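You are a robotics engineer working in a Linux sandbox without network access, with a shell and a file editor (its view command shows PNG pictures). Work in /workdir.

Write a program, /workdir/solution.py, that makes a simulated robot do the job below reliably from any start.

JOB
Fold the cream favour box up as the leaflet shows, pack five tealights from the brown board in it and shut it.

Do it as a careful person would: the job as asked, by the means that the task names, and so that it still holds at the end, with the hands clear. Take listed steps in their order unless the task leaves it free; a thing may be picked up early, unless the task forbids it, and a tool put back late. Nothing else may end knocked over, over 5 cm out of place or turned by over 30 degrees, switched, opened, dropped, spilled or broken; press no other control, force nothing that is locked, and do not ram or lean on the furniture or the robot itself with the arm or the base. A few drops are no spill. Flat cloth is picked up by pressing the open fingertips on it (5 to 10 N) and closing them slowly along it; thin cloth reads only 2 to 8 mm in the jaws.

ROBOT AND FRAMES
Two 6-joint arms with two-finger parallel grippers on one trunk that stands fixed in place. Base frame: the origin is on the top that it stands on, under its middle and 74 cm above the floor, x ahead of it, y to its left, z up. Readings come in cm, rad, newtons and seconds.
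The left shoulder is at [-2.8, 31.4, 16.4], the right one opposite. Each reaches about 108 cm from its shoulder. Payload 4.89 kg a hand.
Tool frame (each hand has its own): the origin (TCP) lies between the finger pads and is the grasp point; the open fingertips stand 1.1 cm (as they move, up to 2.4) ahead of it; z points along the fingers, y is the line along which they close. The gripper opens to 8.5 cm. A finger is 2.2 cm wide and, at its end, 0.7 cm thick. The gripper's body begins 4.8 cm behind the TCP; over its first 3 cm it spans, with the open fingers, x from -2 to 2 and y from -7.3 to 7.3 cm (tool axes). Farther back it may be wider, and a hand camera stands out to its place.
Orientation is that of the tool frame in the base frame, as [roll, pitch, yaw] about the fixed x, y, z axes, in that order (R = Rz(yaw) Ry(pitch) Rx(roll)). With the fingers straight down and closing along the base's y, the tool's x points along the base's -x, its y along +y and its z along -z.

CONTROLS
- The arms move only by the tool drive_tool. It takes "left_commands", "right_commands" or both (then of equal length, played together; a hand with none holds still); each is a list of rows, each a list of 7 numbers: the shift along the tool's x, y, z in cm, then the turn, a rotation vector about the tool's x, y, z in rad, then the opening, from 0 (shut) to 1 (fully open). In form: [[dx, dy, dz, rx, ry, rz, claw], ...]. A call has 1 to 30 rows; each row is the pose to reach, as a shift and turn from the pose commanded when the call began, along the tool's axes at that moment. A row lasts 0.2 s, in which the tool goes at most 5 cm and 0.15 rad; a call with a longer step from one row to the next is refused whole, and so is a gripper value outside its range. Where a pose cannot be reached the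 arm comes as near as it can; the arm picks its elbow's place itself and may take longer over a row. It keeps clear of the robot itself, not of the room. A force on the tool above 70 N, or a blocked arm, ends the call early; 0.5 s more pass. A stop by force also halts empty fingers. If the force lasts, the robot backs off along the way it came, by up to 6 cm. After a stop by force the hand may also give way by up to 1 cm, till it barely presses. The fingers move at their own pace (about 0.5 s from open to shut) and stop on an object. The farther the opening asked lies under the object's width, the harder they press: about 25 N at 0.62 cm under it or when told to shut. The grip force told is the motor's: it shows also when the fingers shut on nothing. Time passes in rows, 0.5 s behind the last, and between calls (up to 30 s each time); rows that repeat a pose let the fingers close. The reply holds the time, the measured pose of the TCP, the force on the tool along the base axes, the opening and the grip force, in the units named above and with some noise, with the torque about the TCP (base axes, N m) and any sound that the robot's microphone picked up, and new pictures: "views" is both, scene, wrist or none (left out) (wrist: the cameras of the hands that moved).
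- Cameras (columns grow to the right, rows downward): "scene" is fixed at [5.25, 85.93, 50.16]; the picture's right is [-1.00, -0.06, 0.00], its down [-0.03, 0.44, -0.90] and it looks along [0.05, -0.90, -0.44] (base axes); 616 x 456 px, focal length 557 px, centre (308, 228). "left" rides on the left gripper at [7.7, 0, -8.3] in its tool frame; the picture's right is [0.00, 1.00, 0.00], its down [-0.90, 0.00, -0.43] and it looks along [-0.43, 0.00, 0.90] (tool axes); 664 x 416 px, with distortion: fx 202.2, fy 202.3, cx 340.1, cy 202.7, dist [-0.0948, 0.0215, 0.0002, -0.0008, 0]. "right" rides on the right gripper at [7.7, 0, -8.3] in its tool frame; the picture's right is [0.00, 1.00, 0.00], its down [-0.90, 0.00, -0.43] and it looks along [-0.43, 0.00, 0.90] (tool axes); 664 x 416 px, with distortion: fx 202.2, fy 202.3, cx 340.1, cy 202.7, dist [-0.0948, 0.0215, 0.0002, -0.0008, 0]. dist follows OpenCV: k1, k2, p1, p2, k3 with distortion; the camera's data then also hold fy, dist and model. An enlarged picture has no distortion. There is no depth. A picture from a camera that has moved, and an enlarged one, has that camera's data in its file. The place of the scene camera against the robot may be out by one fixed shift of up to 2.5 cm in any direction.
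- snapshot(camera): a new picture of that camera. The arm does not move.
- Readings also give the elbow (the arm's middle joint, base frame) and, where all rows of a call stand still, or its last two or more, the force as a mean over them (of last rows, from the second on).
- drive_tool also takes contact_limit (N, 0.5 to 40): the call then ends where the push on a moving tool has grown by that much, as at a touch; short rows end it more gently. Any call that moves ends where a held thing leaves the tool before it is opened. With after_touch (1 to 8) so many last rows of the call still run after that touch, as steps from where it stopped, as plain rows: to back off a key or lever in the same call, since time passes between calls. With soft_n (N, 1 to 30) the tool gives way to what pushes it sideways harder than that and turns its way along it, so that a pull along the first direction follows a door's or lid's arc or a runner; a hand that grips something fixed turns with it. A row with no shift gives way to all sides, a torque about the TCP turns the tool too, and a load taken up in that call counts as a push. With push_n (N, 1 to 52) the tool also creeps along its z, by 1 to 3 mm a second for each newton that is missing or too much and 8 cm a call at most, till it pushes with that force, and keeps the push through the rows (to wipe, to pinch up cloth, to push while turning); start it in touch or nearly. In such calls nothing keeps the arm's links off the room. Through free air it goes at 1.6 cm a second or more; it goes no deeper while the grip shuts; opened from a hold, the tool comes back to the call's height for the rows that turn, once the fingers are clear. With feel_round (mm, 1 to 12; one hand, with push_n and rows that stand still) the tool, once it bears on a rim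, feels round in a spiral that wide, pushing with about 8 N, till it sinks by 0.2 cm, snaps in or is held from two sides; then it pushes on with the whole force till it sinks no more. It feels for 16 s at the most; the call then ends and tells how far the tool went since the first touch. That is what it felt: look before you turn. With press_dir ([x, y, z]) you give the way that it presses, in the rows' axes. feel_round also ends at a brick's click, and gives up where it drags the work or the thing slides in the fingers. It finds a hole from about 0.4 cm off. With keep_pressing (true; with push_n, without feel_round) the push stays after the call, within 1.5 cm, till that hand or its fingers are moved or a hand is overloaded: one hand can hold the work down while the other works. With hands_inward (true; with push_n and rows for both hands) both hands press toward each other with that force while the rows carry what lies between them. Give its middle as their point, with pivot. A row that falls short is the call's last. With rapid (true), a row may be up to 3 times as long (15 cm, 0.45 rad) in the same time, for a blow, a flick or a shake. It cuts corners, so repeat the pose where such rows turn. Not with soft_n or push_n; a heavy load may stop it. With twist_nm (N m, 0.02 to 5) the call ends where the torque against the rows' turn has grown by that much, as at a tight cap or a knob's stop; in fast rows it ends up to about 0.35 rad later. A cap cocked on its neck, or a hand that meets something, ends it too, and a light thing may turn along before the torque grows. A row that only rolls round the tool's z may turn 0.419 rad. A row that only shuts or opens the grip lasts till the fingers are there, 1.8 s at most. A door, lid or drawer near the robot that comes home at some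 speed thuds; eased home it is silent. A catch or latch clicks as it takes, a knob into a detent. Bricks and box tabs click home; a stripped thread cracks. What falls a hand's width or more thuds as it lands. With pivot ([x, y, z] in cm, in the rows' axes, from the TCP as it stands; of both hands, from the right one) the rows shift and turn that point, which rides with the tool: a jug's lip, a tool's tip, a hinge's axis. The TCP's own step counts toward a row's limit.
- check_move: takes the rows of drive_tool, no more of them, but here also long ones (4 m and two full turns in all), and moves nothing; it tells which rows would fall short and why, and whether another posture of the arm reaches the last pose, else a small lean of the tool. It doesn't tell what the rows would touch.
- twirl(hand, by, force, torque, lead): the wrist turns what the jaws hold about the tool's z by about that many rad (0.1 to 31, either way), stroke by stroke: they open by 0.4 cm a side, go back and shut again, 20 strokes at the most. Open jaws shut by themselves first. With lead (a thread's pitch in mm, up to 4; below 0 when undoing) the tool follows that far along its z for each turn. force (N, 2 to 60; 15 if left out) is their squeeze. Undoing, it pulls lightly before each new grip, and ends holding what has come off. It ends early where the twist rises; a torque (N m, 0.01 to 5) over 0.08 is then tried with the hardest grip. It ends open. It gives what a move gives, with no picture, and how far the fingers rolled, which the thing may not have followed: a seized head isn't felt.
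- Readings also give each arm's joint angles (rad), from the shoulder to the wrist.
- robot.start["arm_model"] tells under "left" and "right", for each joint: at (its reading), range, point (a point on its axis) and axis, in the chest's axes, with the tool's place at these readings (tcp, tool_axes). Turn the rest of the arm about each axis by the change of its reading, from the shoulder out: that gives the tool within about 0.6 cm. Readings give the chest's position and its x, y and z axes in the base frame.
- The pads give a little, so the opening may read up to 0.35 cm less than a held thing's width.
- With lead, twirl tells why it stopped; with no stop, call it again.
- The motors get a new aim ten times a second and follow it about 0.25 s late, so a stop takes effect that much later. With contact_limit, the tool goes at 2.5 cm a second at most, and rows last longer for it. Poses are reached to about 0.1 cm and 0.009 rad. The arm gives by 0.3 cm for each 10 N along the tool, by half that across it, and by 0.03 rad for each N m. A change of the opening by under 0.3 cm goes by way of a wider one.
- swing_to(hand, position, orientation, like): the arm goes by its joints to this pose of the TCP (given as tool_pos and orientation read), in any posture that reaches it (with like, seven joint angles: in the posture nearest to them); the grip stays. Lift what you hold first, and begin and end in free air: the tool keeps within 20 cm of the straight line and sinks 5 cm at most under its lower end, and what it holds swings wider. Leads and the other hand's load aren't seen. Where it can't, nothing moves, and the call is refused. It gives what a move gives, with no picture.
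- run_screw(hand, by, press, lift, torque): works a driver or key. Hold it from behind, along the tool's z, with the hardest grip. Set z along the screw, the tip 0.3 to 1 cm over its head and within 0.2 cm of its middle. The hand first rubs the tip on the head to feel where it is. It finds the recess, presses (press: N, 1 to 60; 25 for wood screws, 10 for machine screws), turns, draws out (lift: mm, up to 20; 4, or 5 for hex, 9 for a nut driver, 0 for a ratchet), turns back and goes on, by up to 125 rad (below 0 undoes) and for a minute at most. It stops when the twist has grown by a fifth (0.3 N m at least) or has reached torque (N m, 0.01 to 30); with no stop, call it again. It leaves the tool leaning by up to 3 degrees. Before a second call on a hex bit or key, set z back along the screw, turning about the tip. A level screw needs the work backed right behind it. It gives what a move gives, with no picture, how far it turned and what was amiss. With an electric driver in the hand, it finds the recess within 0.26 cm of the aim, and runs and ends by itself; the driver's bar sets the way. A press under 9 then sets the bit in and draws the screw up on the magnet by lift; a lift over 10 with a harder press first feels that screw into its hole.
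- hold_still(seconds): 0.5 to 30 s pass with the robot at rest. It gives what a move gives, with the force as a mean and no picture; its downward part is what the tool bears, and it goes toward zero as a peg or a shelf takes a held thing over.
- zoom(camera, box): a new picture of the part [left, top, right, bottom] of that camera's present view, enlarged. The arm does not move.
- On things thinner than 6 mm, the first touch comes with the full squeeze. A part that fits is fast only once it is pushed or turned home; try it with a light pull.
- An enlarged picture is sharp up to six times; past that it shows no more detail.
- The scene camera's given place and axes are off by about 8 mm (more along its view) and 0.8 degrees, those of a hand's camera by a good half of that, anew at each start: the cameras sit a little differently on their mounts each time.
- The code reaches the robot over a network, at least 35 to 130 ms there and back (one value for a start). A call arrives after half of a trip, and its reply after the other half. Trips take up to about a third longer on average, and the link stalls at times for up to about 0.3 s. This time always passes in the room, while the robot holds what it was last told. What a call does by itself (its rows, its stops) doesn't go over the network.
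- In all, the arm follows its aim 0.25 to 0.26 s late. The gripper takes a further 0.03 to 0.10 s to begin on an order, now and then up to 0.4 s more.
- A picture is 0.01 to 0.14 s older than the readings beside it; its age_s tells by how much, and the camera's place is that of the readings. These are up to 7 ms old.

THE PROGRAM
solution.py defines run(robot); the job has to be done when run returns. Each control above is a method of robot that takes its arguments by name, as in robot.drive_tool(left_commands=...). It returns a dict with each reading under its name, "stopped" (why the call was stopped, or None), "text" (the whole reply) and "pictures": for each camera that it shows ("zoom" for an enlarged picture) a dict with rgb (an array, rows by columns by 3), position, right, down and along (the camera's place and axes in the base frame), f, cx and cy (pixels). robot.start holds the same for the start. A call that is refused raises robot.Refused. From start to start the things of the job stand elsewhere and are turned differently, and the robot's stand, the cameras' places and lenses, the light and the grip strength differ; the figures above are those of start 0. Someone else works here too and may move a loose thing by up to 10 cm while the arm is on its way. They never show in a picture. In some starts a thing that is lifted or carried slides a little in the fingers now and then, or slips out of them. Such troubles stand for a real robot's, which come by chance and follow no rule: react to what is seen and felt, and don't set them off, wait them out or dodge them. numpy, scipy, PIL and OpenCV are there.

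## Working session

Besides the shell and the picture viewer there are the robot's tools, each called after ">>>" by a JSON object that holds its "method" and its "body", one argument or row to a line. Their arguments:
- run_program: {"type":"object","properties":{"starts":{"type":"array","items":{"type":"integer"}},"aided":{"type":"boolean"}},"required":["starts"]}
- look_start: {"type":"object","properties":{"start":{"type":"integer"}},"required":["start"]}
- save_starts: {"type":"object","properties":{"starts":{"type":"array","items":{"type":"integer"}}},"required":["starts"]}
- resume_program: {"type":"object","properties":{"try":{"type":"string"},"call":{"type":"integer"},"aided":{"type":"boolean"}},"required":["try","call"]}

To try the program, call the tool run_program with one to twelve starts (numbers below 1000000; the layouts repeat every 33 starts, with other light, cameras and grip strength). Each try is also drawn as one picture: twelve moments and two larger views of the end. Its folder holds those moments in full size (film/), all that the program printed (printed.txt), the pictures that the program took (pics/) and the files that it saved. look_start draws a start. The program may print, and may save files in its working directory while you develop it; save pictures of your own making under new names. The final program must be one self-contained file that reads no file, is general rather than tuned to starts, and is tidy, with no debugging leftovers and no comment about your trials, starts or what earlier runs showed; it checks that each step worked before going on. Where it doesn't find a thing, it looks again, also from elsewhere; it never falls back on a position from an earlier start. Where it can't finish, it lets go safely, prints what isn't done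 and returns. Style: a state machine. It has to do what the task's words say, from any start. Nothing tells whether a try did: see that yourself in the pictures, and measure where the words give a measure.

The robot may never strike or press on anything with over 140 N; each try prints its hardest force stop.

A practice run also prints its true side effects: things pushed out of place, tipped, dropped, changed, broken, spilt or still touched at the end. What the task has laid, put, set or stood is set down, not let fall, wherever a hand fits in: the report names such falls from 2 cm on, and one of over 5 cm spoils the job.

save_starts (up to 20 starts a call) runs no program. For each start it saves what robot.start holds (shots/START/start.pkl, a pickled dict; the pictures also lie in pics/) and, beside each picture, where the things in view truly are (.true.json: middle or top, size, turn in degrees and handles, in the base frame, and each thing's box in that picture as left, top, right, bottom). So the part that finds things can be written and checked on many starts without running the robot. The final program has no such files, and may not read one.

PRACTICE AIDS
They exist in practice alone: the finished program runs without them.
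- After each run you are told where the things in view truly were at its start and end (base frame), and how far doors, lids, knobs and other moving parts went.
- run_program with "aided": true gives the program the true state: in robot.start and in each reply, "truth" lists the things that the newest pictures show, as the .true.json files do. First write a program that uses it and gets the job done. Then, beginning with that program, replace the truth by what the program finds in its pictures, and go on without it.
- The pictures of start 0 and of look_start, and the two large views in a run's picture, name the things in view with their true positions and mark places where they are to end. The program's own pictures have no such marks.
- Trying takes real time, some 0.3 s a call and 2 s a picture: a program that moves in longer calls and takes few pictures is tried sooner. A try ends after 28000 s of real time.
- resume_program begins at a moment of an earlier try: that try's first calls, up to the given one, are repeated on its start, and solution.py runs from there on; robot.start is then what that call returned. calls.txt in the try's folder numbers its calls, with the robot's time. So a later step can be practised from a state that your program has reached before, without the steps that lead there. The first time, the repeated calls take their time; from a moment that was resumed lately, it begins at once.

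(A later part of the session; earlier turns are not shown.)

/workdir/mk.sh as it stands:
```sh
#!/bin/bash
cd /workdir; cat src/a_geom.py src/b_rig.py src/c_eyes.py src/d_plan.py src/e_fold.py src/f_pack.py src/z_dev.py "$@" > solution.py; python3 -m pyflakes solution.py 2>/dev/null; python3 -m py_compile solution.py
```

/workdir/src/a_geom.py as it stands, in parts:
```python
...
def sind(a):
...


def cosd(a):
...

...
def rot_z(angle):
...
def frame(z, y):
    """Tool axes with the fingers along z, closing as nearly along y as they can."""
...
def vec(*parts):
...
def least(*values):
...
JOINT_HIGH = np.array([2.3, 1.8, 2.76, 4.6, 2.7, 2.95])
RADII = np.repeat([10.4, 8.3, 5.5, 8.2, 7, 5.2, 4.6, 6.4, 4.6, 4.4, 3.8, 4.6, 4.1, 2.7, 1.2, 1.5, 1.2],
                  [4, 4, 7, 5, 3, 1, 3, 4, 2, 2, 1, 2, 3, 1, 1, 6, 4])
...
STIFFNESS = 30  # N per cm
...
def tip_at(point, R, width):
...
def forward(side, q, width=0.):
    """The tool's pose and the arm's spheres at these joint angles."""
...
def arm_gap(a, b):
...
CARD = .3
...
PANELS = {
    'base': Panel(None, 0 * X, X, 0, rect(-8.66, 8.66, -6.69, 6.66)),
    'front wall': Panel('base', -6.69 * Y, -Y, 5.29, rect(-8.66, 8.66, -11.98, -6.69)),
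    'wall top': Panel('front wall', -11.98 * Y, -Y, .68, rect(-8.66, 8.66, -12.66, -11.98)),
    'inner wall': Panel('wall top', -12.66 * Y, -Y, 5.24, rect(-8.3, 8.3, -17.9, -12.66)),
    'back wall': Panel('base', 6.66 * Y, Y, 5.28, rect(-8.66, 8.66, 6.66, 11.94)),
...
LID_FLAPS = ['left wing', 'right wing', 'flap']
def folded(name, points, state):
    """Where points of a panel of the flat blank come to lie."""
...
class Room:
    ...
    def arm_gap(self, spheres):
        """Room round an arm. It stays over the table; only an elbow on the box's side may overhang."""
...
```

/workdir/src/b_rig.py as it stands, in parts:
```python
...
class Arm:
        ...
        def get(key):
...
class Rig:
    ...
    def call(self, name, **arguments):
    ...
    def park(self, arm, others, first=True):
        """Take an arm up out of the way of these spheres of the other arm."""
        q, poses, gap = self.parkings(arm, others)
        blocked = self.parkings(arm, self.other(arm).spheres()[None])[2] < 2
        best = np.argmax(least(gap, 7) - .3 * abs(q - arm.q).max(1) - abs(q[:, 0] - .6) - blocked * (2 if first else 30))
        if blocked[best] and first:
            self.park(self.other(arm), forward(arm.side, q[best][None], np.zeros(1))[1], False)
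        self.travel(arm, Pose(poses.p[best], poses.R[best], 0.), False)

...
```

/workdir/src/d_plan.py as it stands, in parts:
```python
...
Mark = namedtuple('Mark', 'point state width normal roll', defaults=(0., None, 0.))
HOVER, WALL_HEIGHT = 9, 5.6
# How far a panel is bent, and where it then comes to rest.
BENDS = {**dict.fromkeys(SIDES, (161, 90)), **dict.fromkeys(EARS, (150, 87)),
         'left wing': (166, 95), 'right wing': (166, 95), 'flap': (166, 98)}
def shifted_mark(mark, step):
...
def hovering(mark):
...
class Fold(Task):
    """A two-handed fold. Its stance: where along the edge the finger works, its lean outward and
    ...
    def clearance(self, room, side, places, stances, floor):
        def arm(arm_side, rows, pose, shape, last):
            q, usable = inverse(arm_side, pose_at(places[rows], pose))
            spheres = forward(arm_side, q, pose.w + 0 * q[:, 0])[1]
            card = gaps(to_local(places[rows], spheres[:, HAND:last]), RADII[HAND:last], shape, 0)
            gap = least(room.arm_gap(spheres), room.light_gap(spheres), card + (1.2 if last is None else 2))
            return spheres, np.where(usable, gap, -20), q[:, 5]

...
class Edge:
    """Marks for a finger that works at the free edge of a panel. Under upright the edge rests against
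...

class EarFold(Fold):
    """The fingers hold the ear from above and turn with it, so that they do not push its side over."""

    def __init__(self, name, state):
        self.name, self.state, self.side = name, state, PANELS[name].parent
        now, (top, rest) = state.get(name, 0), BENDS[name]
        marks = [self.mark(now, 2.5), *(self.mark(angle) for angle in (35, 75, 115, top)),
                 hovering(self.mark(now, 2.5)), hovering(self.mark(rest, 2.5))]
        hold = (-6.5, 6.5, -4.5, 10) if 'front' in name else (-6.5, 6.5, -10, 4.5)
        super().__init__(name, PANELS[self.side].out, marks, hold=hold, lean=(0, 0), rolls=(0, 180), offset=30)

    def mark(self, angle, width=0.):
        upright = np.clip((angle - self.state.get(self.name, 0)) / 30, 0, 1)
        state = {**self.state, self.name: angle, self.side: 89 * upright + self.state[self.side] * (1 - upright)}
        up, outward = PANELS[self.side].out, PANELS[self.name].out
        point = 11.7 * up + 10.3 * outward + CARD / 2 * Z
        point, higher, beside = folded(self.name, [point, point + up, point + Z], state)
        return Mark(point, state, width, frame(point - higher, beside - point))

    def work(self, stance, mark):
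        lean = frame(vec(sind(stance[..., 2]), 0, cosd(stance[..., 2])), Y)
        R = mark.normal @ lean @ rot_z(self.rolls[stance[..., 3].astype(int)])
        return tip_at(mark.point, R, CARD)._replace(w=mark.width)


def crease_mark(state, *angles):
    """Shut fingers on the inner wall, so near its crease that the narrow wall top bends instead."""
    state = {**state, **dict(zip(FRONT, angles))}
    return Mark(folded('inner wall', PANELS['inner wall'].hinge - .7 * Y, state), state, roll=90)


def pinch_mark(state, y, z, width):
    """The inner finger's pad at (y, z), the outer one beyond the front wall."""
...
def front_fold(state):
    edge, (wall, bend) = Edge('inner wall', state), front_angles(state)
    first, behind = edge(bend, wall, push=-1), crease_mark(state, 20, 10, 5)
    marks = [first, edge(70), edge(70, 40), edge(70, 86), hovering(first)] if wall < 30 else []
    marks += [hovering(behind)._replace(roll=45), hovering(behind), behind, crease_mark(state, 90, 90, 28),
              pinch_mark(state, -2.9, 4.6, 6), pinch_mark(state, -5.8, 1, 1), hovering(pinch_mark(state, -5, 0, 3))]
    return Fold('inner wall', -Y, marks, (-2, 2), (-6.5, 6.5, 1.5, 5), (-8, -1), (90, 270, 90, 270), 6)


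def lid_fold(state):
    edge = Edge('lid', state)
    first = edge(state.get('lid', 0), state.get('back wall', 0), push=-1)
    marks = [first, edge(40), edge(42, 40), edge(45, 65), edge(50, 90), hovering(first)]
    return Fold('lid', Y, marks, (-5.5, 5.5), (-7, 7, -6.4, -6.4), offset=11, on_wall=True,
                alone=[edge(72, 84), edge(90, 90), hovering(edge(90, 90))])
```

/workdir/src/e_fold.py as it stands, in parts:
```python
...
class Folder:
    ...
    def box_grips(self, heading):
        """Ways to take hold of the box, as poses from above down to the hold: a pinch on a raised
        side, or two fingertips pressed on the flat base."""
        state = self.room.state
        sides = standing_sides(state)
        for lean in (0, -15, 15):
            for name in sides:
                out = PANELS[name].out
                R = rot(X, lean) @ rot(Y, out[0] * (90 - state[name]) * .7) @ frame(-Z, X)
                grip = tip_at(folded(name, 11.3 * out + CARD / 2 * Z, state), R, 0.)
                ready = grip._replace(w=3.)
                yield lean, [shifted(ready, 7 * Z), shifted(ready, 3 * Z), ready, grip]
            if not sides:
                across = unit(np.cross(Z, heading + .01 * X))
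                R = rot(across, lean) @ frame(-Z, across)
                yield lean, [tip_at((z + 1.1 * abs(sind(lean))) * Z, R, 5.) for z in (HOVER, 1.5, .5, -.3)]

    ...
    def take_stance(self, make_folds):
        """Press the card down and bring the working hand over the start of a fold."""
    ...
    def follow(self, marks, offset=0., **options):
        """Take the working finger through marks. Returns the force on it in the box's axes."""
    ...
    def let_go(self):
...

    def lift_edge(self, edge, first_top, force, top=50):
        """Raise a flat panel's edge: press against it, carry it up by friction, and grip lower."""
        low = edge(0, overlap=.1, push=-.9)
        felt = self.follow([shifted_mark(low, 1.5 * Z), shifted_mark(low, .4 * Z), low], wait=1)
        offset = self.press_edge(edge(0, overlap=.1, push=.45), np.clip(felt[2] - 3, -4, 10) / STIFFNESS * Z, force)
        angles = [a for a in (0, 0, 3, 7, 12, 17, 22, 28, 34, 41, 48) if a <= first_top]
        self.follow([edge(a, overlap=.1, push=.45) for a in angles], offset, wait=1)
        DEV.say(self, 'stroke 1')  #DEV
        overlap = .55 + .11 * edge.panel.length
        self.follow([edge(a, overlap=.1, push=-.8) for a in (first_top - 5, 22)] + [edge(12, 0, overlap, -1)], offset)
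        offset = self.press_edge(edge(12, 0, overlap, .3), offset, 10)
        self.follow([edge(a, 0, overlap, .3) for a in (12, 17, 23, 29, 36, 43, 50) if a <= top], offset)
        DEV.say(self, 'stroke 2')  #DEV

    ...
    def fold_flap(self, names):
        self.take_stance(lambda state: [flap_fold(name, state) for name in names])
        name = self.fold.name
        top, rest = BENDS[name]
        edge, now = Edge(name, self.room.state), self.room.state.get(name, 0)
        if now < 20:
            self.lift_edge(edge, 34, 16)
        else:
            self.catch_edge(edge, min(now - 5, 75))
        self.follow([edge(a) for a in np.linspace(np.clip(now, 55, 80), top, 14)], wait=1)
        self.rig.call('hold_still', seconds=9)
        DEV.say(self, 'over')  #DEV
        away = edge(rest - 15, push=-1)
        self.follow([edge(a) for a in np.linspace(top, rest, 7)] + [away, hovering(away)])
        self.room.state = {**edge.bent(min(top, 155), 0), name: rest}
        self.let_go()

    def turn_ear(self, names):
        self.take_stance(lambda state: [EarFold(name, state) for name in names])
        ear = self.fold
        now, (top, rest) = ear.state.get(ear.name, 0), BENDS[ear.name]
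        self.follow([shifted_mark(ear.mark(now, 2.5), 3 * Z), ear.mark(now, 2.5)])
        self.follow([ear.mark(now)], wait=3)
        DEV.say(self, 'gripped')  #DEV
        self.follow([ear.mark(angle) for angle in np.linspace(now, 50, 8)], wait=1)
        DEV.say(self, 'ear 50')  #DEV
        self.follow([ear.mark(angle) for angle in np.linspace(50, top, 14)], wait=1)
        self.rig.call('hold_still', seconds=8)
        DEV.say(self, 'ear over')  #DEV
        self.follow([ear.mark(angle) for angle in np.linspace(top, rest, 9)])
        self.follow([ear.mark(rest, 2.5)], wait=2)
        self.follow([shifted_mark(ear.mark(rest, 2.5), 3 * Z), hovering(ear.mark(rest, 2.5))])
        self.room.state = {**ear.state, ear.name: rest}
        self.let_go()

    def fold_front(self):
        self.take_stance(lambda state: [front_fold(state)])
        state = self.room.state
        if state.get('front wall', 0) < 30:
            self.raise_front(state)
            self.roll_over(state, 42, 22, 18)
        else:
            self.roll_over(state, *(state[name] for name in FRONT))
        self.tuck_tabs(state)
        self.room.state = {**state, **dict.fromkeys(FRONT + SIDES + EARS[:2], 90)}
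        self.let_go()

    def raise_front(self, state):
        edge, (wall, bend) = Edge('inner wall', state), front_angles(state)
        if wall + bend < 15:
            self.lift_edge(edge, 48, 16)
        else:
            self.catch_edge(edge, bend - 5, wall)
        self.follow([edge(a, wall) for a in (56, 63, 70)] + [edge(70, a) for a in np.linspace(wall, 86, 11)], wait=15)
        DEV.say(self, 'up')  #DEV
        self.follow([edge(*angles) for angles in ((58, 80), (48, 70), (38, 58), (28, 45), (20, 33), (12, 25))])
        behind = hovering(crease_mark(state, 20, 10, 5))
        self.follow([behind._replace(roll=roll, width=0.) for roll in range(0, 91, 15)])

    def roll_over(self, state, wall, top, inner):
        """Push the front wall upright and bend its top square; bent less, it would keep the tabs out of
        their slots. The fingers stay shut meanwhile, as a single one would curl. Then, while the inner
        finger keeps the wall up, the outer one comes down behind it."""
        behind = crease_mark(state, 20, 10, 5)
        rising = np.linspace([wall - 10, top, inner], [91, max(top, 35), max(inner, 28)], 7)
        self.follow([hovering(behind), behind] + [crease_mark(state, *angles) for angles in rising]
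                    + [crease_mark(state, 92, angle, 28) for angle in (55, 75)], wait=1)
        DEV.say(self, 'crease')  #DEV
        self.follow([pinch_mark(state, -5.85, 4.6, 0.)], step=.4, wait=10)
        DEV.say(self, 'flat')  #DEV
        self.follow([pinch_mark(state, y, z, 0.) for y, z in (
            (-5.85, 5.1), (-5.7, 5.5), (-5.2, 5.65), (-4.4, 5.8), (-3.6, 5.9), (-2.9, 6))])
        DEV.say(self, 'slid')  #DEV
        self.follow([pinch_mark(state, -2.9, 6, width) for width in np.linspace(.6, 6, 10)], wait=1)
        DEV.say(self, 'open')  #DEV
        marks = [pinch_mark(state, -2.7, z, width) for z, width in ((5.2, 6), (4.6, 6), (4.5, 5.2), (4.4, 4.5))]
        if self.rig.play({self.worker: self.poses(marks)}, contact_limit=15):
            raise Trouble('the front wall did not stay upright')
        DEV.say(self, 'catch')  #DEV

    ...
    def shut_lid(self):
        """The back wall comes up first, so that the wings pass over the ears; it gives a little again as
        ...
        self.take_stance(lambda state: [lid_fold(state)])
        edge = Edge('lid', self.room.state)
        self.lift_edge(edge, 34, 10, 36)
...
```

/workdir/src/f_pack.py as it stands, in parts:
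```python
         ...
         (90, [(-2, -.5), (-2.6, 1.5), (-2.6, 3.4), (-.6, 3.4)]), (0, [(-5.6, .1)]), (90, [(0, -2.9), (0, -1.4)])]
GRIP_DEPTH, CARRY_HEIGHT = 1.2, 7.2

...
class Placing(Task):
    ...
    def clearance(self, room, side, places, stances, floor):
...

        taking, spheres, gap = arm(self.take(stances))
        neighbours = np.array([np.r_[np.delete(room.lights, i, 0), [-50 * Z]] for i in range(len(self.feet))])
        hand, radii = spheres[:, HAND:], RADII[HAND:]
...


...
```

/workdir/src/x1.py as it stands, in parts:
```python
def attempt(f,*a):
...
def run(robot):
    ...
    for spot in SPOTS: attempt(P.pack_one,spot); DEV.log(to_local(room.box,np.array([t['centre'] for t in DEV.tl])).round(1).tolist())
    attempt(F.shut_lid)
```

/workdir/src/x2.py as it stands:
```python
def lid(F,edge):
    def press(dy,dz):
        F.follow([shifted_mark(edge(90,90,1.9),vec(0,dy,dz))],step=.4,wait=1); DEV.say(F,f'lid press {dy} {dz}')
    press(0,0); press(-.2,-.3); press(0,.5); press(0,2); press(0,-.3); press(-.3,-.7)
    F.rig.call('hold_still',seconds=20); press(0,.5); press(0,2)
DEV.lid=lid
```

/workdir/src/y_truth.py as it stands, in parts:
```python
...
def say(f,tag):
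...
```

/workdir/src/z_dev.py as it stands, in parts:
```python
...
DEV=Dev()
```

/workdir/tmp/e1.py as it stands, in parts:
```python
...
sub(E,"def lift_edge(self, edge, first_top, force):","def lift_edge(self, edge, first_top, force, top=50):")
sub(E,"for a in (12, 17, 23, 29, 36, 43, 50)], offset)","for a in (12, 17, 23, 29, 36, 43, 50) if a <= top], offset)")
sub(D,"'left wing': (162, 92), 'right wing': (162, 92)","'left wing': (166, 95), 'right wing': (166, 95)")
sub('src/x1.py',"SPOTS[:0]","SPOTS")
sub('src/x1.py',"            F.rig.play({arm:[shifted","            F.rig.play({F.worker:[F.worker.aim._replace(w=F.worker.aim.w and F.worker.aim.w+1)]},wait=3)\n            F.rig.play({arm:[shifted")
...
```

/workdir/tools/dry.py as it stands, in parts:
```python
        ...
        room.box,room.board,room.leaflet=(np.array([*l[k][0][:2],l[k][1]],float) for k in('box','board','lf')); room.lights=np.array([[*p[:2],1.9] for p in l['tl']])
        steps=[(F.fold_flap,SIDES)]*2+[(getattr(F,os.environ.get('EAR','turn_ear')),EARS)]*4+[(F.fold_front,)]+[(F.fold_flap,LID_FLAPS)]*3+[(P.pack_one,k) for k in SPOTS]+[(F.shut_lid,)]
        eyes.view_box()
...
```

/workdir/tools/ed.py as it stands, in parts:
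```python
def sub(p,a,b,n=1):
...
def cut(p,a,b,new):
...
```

```bash
cd /workdir; cat > tmp/e2.py <<'EOF'
import sys; sys.path.insert(0,'tools')
from ed import *
A='src/a_geom.py';B='src/b_rig.py';D='src/d_plan.py'; E='src/e_fold.py'; P='src/f_pack.py'
sub(A,"RADII = np.repeat([10.4, 8.3, 5.5, 8.2, 7, 5.2, 4.6, 6.4, 4.6, 4.4,","RADII = np.repeat([10.4, 8.3, 6.1, 8.2, 7, 5.2, 4.6, 6.4, 4.6, 4.7,")
sub(B,"np.argmax(least(gap, 7) - .3","np.argmax(least(3 * gap - 6, gap, 7) - .3")
sub(D,"card + (1.2 if last is None else 2))","2 * card if last is None else card + 2)")
cut(D,"class EarFold","def crease_mark",'''class PinchFold(Fold):
    """The fingers hold a standing panel from above, at a point of the blank, and turn with it."""

    def __init__(self, name, panel, point, up, state, angles, **options):
        self.panel, self.point, self.up, self.state = panel, point + CARD / 2 * Z, up, state
        self.now, self.top, self.rest = angles
        marks = [self.mark(self.now, 2.5), *(self.mark(angle) for angle in np.linspace(self.now, self.top, 5)[1:]),
                 hovering(self.mark(self.now, 2.5)), hovering(self.mark(self.rest, 2.5))]
        super().__init__(name, up, marks, lean=(0, 0), rolls=(0, 180), offset=30, **options)

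    def bent(self, angle):
        return {**self.state, self.name: angle}

    def mark(self, angle, width=0.):
        state = self.bent(angle)
        point, higher, beside = folded(self.panel, [self.point, self.point + self.up, self.point + Z], state)
        return Mark(point, state, width, frame(point - higher, beside - point))

    def work(self, stance, mark):
        lean = frame(vec(sind(stance[..., 2]), 0, cosd(stance[..., 2])), Y)
        R = mark.normal @ lean @ rot_z(self.rolls[stance[..., 3].astype(int)])
        return tip_at(mark.point, R, CARD)._replace(w=mark.width)


class EarFold(PinchFold):
    """Held like this, an ear does not push its side over."""

    def __init__(self, name, state):
        self.name, self.side = name, PANELS[name].parent
        up = PANELS[self.side].out
        hold = (-6.5, 6.5, -4.5, 10) if 'front' in name else (-6.5, 6.5, -10, 4.5)
        super().__init__(name, name, 11.7 * up + 10.3 * PANELS[name].out, up, state,
                         (state.get(name, 0), *BENDS[name]), hold=hold)

    def bent(self, angle):
        return {**super().bent(angle), self.side: np.interp(angle - self.now, (0, 30), (self.state[self.side], 89))}


class BackFold(PinchFold):
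    """Lifts the lid by a wing. That breaks the back wall's crease, which a push on the lid would not."""

    def __init__(self, wing, state):
        self.name, up = 'back wall', PANELS[wing].out
        super().__init__(self.name, wing, 10.3 * up + 19.6 * Y, up, state, (state.get(self.name, 0), 55, 30), **ON_WALL)


''')
sub(D,"HOVER, WALL_HEIGHT = 9, 5.6\n","HOVER, WALL_HEIGHT = 9, 5.6\nON_WALL = dict(hold=(-7, 7, -6.4, -6.4), on_wall=True)\n")
cut(D,"def lid_fold",None,'''def lid_fold(state):
    edge, lid, wall = Edge('lid', state), state.get('lid', 0), state.get('back wall', 0)
    first = edge(lid, wall, 3.5, -2)
    marks = [first, edge(lid, (wall + 90) / 2, 2.5), edge(max(lid, 12), 90, 1.9), edge(50, 90, 1.9), hovering(first)]
    return Fold('lid', Y, marks, (-5.5, 5.5), offset=11, **ON_WALL,
                alone=[edge(72, 84, 1.9), edge(90, 90, 1.9), hovering(edge(90, 90))])

''')
cut(E,"    def turn_ear","    def fold_front",'''    def pinch_fold(self, make_folds):
        self.take_stance(make_folds)
        fold = self.fold
        self.follow([shifted_mark(fold.mark(fold.now, 2.5), 3 * Z), fold.mark(fold.now, 2.5)])
        self.follow([fold.mark(fold.now)], wait=3)
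        DEV.say(self, 'gripped')  #DEV
        self.follow([fold.mark(angle) for angle in np.linspace(fold.now, fold.top, 20)], wait=1)
        self.rig.call('hold_still', seconds=8)
        DEV.say(self, 'ear over' if 'ear' in fold.name else 'lifted back')  #DEV
        self.follow([fold.mark(angle) for angle in np.linspace(fold.top, fold.rest, 9)])
        loose = fold.mark(fold.rest, 2.5)
        self.follow([loose], wait=2)
        self.follow([shifted_mark(loose, -3 * loose.normal[:, 2]), shifted_mark(hovering(loose), -3 * loose.normal[:, 2])])
        self.room.state = fold.bent(fold.rest)
        self.let_go()

    def turn_ear(self, names):
        self.pinch_fold(lambda state: [EarFold(name, state) for name in names])

    def raise_back(self):
        self.pinch_fold(lambda state: [BackFold(wing, state) for wing in LID_FLAPS[:2]])

''')
sub(E,"""            (-5.85, 5.1), (-5.7, 5.5), (-5.2, 5.65), (-4.4, 5.8), (-3.6, 5.9), (-2.9, 6))])""","""            (-5.85, 5.1), (-5.7, 5.5), (-5.3, 5.75), (-4.8, 6.1), (-4.2, 6.45))])""")
sub(E,"pinch_mark(state, -2.9, 6, width)","pinch_mark(state, -4.2, 6.45, width)")
sub(E,"marks = [pinch_mark(state, -2.7, z, width) for z, width in ((5.2, 6), (4.6, 6), (4.5, 5.2), (4.4, 4.5))]","marks = [pinch_mark(state, *mark) for mark in ((-3.9, 5.4, 6), (-3.4, 4.6, 6), (-3, 4.5, 5.2), (-2.7, 4.4, 4.5))]")
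sub(D,"pinch_mark(state, -2.9, 4.6, 6)","pinch_mark(state, -3.6, 4.6, 6)")
cut(E,"        edge = Edge('lid', self.room.state)","        self.rig.call('hold_still', seconds=9)\n        self.let_go()",'''        state = self.room.state
        edge, start = Edge('lid', state), (state.get('lid', 0), state.get('back wall', 0), 3.5)
        self.follow([edge(*start, -2), edge(*start)])
        upright = max(start[0], 12), 92, 1.9
        for mark in np.r_[np.linspace(start, upright, 6)[1:], np.linspace(upright, (50, 92, 1.9), 4)[1:]]:
            self.follow([edge(*mark)], step=1.2)
            DEV.say(self, 'rise %d %d' % tuple(mark[:2]))  #DEV
''')
sub(E,"def lift_edge(self, edge, first_top, force, top=50):","def lift_edge(self, edge, first_top):")
sub(E,"for a in (12, 17, 23, 29, 36, 43, 50) if a <= top], offset)","for a in (12, 17, 23, 29, 36, 43, 50)], offset)")
sub(E,"/ STIFFNESS * Z, force)","/ STIFFNESS * Z, 16)")
sub(E,"self.lift_edge(edge, 34, 16)","self.lift_edge(edge, 34)")
sub(E,"self.lift_edge(edge, 48, 16)","self.lift_edge(edge, 48)")
cut(P,"SPOTS = ","GRIP_DEPTH,",'''SPOTS = [(0, [(5.2, 0)]), (90, [(0, 1.5), (1.5, 3.6), (2.7, 3.6)]), (90, [(-2.6, .5), (-2.8, 3.6), (-2, 3.6)]),
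         (0, [(-5.8, .1), (-5.2, .1)]), (90, [(0, -2.5)])]
''')
sub(P,"        neighbours = np.array(","        gap = np.minimum(gap, arm_gap(spheres, forward(-side, np.array([1.5, -.12, .7, .58, 1.57, 0]))[1]))\n        neighbours = np.array(")
sub('src/x1.py',"    attempt(F.shut_lid)","    attempt(F.raise_back)\n    attempt(F.shut_lid)")
sub('tools/dry.py',"+[(F.shut_lid,)]","+[(F.raise_back,),(F.shut_lid,)]")
EOF
python3 tmp/e2.py; ./mk.sh src/y_truth.py src/x1.py src/x2.py; (timeout 500 python3 tools/dry.py 1 & timeout 500 python3 tools/dry.py 25; wait) 2>&1 | tail
```

```text
25 01000100110000000 bad 0 sim 1035 cpu 97
log /workdir/tmp/dry7480.txt
1 00000101100000000 bad 1 sim 986 cpu 103
log /workdir/tmp/dry7479.txt
```

>>> {"method": "run_program", "body": {
  "starts": [1,11,17,14],
  "aided": true
}}

```text
start 1: the program ran to its end; ended at 475 s after 209 calls; force stops 0; side effects: none; picture: runs/043_start1/film.png
truly, at the start (base frame, cm): cream favour box middle [18.1, 16.4, 0.2], turned 149.0 degrees; tealight middle [8.1, -24.6, 1.9], turned -115.0 degrees; cream favour box inside top [18.0, 16.3, 0.3], turned 149.0 degrees; tealight middle [24.0, -26.8, 1.9], turned -64.0 degrees; tealight middle [16.7, -21.2, 1.9], turned -98.0 degrees; tealight middle [9.3, -15.7, 1.9], turned -132.0 degrees; tealight middle [25.2, -17.9, 1.9], turned -81.0 degrees; box leaflet middle [47.1, 3.3, 13.3], turned -95.0 degrees; cream favour box left side middle [27.8, 10.5, 0.2], turned to -0.0 degrees (shut 90.0, open 0.0); cream favour box left front ear middle [32.6, 18.4, 0.2], turned to -0.0 degrees (shut 90.0, open 0.0); cream favour box left back ear middle [22.9, 2.7, 0.2], turned to 0.0 degrees (shut 90.0, open 0.0); cream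 favour box left lid wing middle [17.2, -4.6, 0.2], turned to 0.0 degrees (shut 90.0, open 0.0); cream favour box front wall middle [23.0, 24.4, 0.2], turned to -0.0 degrees (shut 90.0, open 0.0); cream favour box wall top middle [24.5, 26.9, 0.2], turned to -0.0 degrees (shut 90.0, open 0.0)
truly, at the end (base frame, cm): cream favour box middle [16.5, 7.7, 0.2], turned 108.0 degrees; tealight middle [8.1, -25.0, 1.9], turned -114.0 degrees; cream favour box inside top [16.3, 7.7, 0.3], turned 108.0 degrees; tealight middle [23.9, -26.8, 1.9], turned -63.0 degrees; tealight middle [16.5, -21.4, 1.9], turned -97.0 degrees; tealight middle [9.1, -16.0, 1.9], turned -131.0 degrees; tealight middle [25.0, -17.9, 1.9], turned -80.0 degrees; cream favour box inner wall middle [24.8, 10.4, 7.2], turned to 13.5 degrees (shut 90.0, open 0.0); cream favour box left back ear middle [12.1, 0.3, 2.8], turned to 87.3 degrees (shut 90.0, open 0.0); cream favour box left side middle [19.1, -0.5, 2.8], turned to 90.1 degrees (shut 90.0, open 0.0); cream favour box left front ear middle [24.3, 4.2, 2.8], turned to 89.0 degrees (shut 90.0, open 0.0); cream favour box right back ear middle [8.6, 11.2, 2.8], turned to 87.1 degrees (shut 90.0, open 0.0); cream favour box wall top middle [26.0, 10.8, 4.5], turned to 54.0 degrees (shut 90.0, open 0.0); cream favour box right side middle [13.8, 15.9, 2.8], turned to 90.1 degrees (shut 90.0, open 0.0); cream favour box right front ear middle [20.8, 15.1, 2.8], turned to 89.1 degrees (shut 90.0, open 0.0); cream favour box front wall middle [24.5, 10.3, 2.2], turned to 49.2 degrees (shut 90.0, open 0.0)
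truly, parts that move: cream favour box left side turns from 90 (shut) to 0 (open) degrees: -0 at the start, -0 to 153.7 on the way, 90.1 at the end; cream favour box left front ear turns from 90 (shut) to 0 (open) degrees: -0 at the start, -55.2 to 149.9 on the way, 89 at the end; cream favour box left back ear turns from 90 (shut) to 0 (open) degrees: 0 at the start, -53.9 to 148.8 on the way, 87.3 at the end; cream favour box left lid wing turns from 90 (shut) to 0 (open) degrees: 0 at the start, 0 to 0 on the way, 0 at the end; cream favour box front wall turns from 90 (shut) to 0 (open) degrees: -0 at the start, -0.2 to 90.5 on the way, 49.2 at the end; cream favour box wall top turns from 90 (shut) to 0 (open) degrees: -0 at the start, -0 to 95.8 on the way, 54 at the end; cream favour box back wall turns from 90 (shut) to 0 (open) degrees: -0 at the start, -0.5 to 0.3 on the way, 0 at the end; cream favour box right side turns from 90 (shut) to 0 (open) degrees: -0 at the start, -0 to 153.6 on the way, 90.1 at the end

start 11: the program ran to its end; ended at 1065 s after 488 calls; force stops 2, the hardest at 74 N; side effects: none; picture: runs/043_start11/film.png
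truly, at the start (base frame, cm): cream favour box middle [13.4, 22.5, 0.2], turned 3.0 degrees; tealight middle [6.8, -24.2, 1.9], turned -127.0 degrees; cream favour box inside top [13.4, 22.6, 0.3], turned 3.0 degrees; tealight middle [9.9, -15.7, 1.9], turned -144.0 degrees; tealight middle [21.9, -29.6, 1.9], turned -76.0 degrees; tealight middle [24.9, -21.1, 1.9], turned -93.0 degrees; box leaflet middle [47.9, 2.0, 13.3], turned -90.0 degrees; cream favour box right front ear middle [25.2, 13.9, 0.2], turned to -0.0 degrees (shut 90.0, open 0.0); brown board middle [15.9, -22.6, 0.5], turned -110.0 degrees; cream favour box inner wall middle [14.3, 7.2, 0.2], turned to 0.0 degrees (shut 90.0, open 0.0); cream favour box wall top middle [14.1, 10.2, 0.2], turned to -0.0 degrees (shut 90.0, open 0.0); cream favour box right side middle [24.7, 23.1, 0.2], turned to -0.0 degrees (shut 90.0, open 0.0)
truly, at the end (base frame, cm): cream favour box middle [23.9, 5.9, 0.2], turned -13.0 degrees; tealight middle [29.4, 4.6, 1.3], turned -66.0 degrees; cream favour box inside top [24.0, 6.1, 0.3], turned -13.0 degrees; tealight middle [28.8, 8.8, 1.3], turned -134.0 degrees; tealight middle [22.7, 10.2, 1.3], turned -37.0 degrees; tealight middle [18.8, 7.2, 1.3], turned -102.0 degrees; tealight middle [23.3, 3.6, 1.3], turned -91.0 degrees; cream favour box lid flap middle [26.0, 15.3, 16.3], turned to 94.8 degrees (shut 90.0, open 0.0); cream favour box right lid wing middle [33.7, 13.1, 10.7], turned to 97.1 degrees (shut 90.0, open 0.0); cream favour box lid middle [26.3, 16.7, 10.1], turned to 36.2 degrees (shut 90.0, open 0.0); cream favour box left lid wing middle [18.0, 16.6, 10.7], turned to 91.2 degrees (shut 90.0, open 0.0); cream favour box wall top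 middle [22.5, -0.2, 5.4], turned to 95.0 degrees (shut 90.0, open 0.0); cream favour box right back ear middle [30.9, 10.9, 2.8], turned to 89.1 degrees (shut 90.0, open 0.0); cream favour box right side middle [32.3, 4.1, 2.8], turned to 90.3 degrees (shut 90.0, open 0.0); cream favour box back wall middle [25.8, 14.2, 2.1], turned to 46.9 degrees (shut 90.0, open 0.0); cream favour box inner wall middle [22.6, 0.1, 2.8], turned to 84.2 degrees (shut 90.0, open 0.0)
truly, parts that move: cream favour box right front ear turns from 90 (shut) to 0 (open) degrees: -0 at the start, -55.1 to 150.2 on the way, 89.6 at the end; cream favour box inner wall turns from 90 (shut) to 0 (open) degrees: 0 at the start, 0 to 109.6 on the way, 84.2 at the end; cream favour box wall top turns from 90 (shut) to 0 (open) degrees: -0 at the start, -0 to 97.7 on the way, 95 at the end; cream favour box right side turns from 90 (shut) to 0 (open) degrees: -0 at the start, -0 to 153.8 on the way, 90.3 at the end; cream favour box back wall turns from 90 (shut) to 0 (open) degrees: -0 at the start, -0.8 to 90.5 on the way, 46.9 at the end; cream favour box right back ear turns from 90 (shut) to 0 (open) degrees: 0 at the start, -55.1 to 150 on the way, 89.1 at the end; cream favour box front wall turns from 90 (shut) to 0 (open) degrees: -0 at the start, -0.2 to 90.7 on the way, 89.5 at the end; cream favour box left side turns from 90 (shut) to 0 (open) degrees: -0 at the start, -0 to 153.9 on the way, 90 at the end

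start 17: the program ran to its end; ended at 1047 s after 508 calls; force stops 2, the hardest at 84 N; side effects: none; picture: runs/043_start17/film.png
truly, at the start (base frame, cm): cream favour box middle [20.5, 19.9, 0.2], turned 19.0 degrees; tealight middle [19.5, -22.5, 1.9], turned -9.0 degrees; cream favour box inside top [20.5, 20.1, 0.3], turned 19.0 degrees; tealight middle [12.7, -8.0, 1.9], turned 42.0 degrees; tealight middle [20.8, -4.2, 1.9], turned 59.0 degrees; tealight middle [27.7, -18.7, 1.9], turned 8.0 degrees; tealight middle [20.2, -13.4, 1.9], turned 25.0 degrees; box leaflet middle [47.2, 11.7, 13.3], turned -88.0 degrees; cream favour box right front ear middle [34.2, 14.8, 0.2], turned to -0.0 degrees (shut 90.0, open 0.0); cream favour box right side middle [31.2, 23.6, 0.2], turned to -0.0 degrees (shut 90.0, open 0.0); cream favour box right back ear middle [28.2, 32.4, 0.2], turned to 0.0 degrees (shut 90.0, open 0.0); brown board middle [20.2, -13.4, 0.5], turned 25.0 degrees; cream favour box front wall middle [23.5, 11.1, 0.2], turned to -0.0 degrees (shut 90.0, open 0.0); cream favour box wall top middle [24.5, 8.3, 0.2], turned to -0.0 degrees (shut 90.0, open 0.0); cream favour box inner wall middle [25.4, 5.5, 0.2], turned to 0.0 degrees (shut 90.0, open 0.0)
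truly, at the end (base frame, cm): cream favour box middle [22.8, 7.5, 0.2], turned -6.0 degrees; tealight middle [28.3, 7.0, 1.3], turned 39.0 degrees; cream favour box inside top [22.8, 7.7, 0.3], turned -6.0 degrees; tealight middle [27.1, 11.1, 1.3], turned 21.0 degrees; tealight middle [21.0, 11.3, 1.3], turned 64.0 degrees; tealight middle [17.7, 8.2, 1.3], turned 129.0 degrees; tealight middle [22.7, 5.1, 1.3], turned 24.0 degrees; cream favour box lid flap middle [23.7, 16.3, 16.3], turned to 95.8 degrees (shut 90.0, open 0.0); cream favour box left lid wing middle [15.7, 17.0, 10.7], turned to 94.1 degrees (shut 90.0, open 0.0); cream favour box lid middle [23.9, 18.1, 10.3], turned to 37.9 degrees (shut 90.0, open 0.0); cream favour box right lid wing middle [31.7, 15.3, 10.7], turned to 93.2 degrees (shut 90.0, open 0.0); cream favour box left back ear middle [17.8, 14.5, 2.8], turned to 88.7 degrees (shut 90.0, open 0.0); cream favour box wall top middle [22.1, 1.2, 5.4], turned to 95.0 degrees (shut 90.0, open 0.0); cream favour box left side middle [14.2, 8.4, 2.8], turned to 89.8 degrees (shut 90.0, open 0.0); cream favour box back wall middle [23.7, 15.9, 2.1], turned to 48.1 degrees (shut 90.0, open 0.0); cream favour box right back ear middle [29.1, 13.3, 2.8], turned to 88.7 degrees (shut 90.0, open 0.0)
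truly, parts that move: cream favour box right front ear turns from 90 (shut) to 0 (open) degrees: -0 at the start, -53.8 to 150.2 on the way, 89.6 at the end; cream favour box right side turns from 90 (shut) to 0 (open) degrees: -0 at the start, -0 to 153.3 on the way, 89.8 at the end; cream favour box right back ear turns from 90 (shut) to 0 (open) degrees: 0 at the start, -53.7 to 149.4 on the way, 88.7 at the end; cream favour box front wall turns from 90 (shut) to 0 (open) degrees: -0 at the start, -0.2 to 90.6 on the way, 89.5 at the end; cream favour box wall top turns from 90 (shut) to 0 (open) degrees: -0 at the start, -0 to 98.1 on the way, 95 at the end; cream favour box inner wall turns from 90 (shut) to 0 (open) degrees: 0 at the start, 0 to 110.5 on the way, 84.2 at the end; cream favour box back wall turns from 90 (shut) to 0 (open) degrees: -0 at the start, -0.7 to 48.1 on the way, 48.1 at the end; cream favour box left side turns from 90 (shut) to 0 (open) degrees: -0 at the start, -0 to 150.4 on the way, 89.8 at the end

start 14: the program ran to its end; ended at 1305 s after 535 calls; force stops 0; side effects: none; picture: runs/043_start14/film.png
truly, at the start (base frame, cm): cream favour box middle [17.9, -19.0, 0.2], turned -3.0 degrees; tealight middle [8.1, 26.5, 1.9], turned 113.0 degrees; cream favour box inside top [17.9, -18.9, 0.3], turned -3.0 degrees; tealight middle [23.8, 23.5, 1.9], turned 62.0 degrees; tealight middle [15.1, 20.6, 1.9], turned 79.0 degrees; tealight middle [6.4, 17.7, 1.9], turned 96.0 degrees; tealight middle [22.1, 14.7, 1.9], turned 45.0 degrees; cream favour box right lid wing middle [29.1, -1.2, 0.2], turned to 0.0 degrees (shut 90.0, open 0.0); cream favour box right back ear middle [29.7, -10.4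, 0.2], turned to 0.0 degrees (shut 90.0, open 0.0); cream favour box right side middle [29.2, -19.7, 0.2], turned to -0.0 degrees (shut 90.0, open 0.0); cream favour box lid middle [18.9, -0.9, 0.2], turned to -0.0 degrees (shut 90.0, open 0.0); cream favour box lid flap middle [19.4, 7.4, 0.2], turned to 0.0 degrees (shut 90.0, open 0.0); cream favour box back wall middle [18.4, -9.7, 0.2], turned to -0.0 degrees (shut 90.0, open 0.0); large taped parcel middle [30.0, 83.0, 9.0], turned 178.0 degrees; cream favour box right front ear middle [28.6, -28.9, 0.2], turned to -0.0 degrees (shut 90.0, open 0.0)
truly, at the end (base frame, cm): cream favour box middle [3.1, -17.9, 0.2], turned -46.0 degrees; tealight middle [6.7, -21.6, 1.3], turned -28.0 degrees; cream favour box inside top [3.3, -17.8, 0.3], turned -46.0 degrees; tealight middle [8.9, -18.1, 1.3], turned -21.0 degrees; tealight middle [4.5, -13.9, 1.3], turned 81.0 degrees; tealight middle [-0.2, -14.1, 1.3], turned 85.0 degrees; tealight middle [1.5, -19.5, 1.3], turned -129.0 degrees; cream favour box right back ear middle [11.7, -17.5, 2.8], turned to 87.3 degrees (shut 90.0, open 0.0); cream favour box right lid wing middle [21.1, -11.8, 5.8], turned to 93.1 degrees (shut 90.0, open 0.0); cream favour box wall top middle [-1.4, -22.3, 5.4], turned to 93.9 degrees (shut 90.0, open 0.0); cream favour box left back ear middle [3.8, -9.3, 2.8], turned to 87.2 degrees (shut 90.0, open 0.0); cream favour box right side middle [9.1, -24.1, 2.8], turned to 90.2 degrees (shut 90.0, open 0.0); cream favour box lid flap middle [19.2, -2.4, 7.8], turned to 98.5 degrees (shut 90.0, open 0.0); cream favour box back wall middle [9.7, -11.5, 1.0], turned to 19.1 degrees (shut 90.0, open 0.0); cream favour box lid middle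 [15.7, -5.7, 3.8], turned to -0.5 degrees (shut 90.0, open 0.0); cream favour box left lid wing middle [9.9, -0.2, 5.8], turned to 94.9 degrees (shut 90.0, open 0.0)
truly, parts that move: cream favour box right lid wing turns from 90 (shut) to 0 (open) degrees: 0 at the start, 0 to 156.4 on the way, 93.1 at the end; cream favour box right back ear turns from 90 (shut) to 0 (open) degrees: 0 at the start, -57.3 to 149.3 on the way, 87.3 at the end; cream favour box right side turns from 90 (shut) to 0 (open) degrees: -0 at the start, -0 to 154.4 on the way, 90.2 at the end; cream favour box lid turns from 90 (shut) to 0 (open) degrees: -0 at the start, -0.5 to 5.6 on the way, -0.5 at the end; cream favour box lid flap turns from 90 (shut) to 0 (open) degrees: 0 at the start, 0 to 164.2 on the way, 98.5 at the end; cream favour box back wall turns from 90 (shut) to 0 (open) degrees: -0 at the start, -0.4 to 20.6 on the way, 19.1 at the end; cream favour box right front ear turns from 90 (shut) to 0 (open) degrees: -0 at the start, -57.4 to 145 on the way, 89.6 at the end; cream favour box front wall turns from 90 (shut) to 0 (open) degrees: -0 at the start, -0.1 to 90.5 on the way, 89.5 at the end
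```

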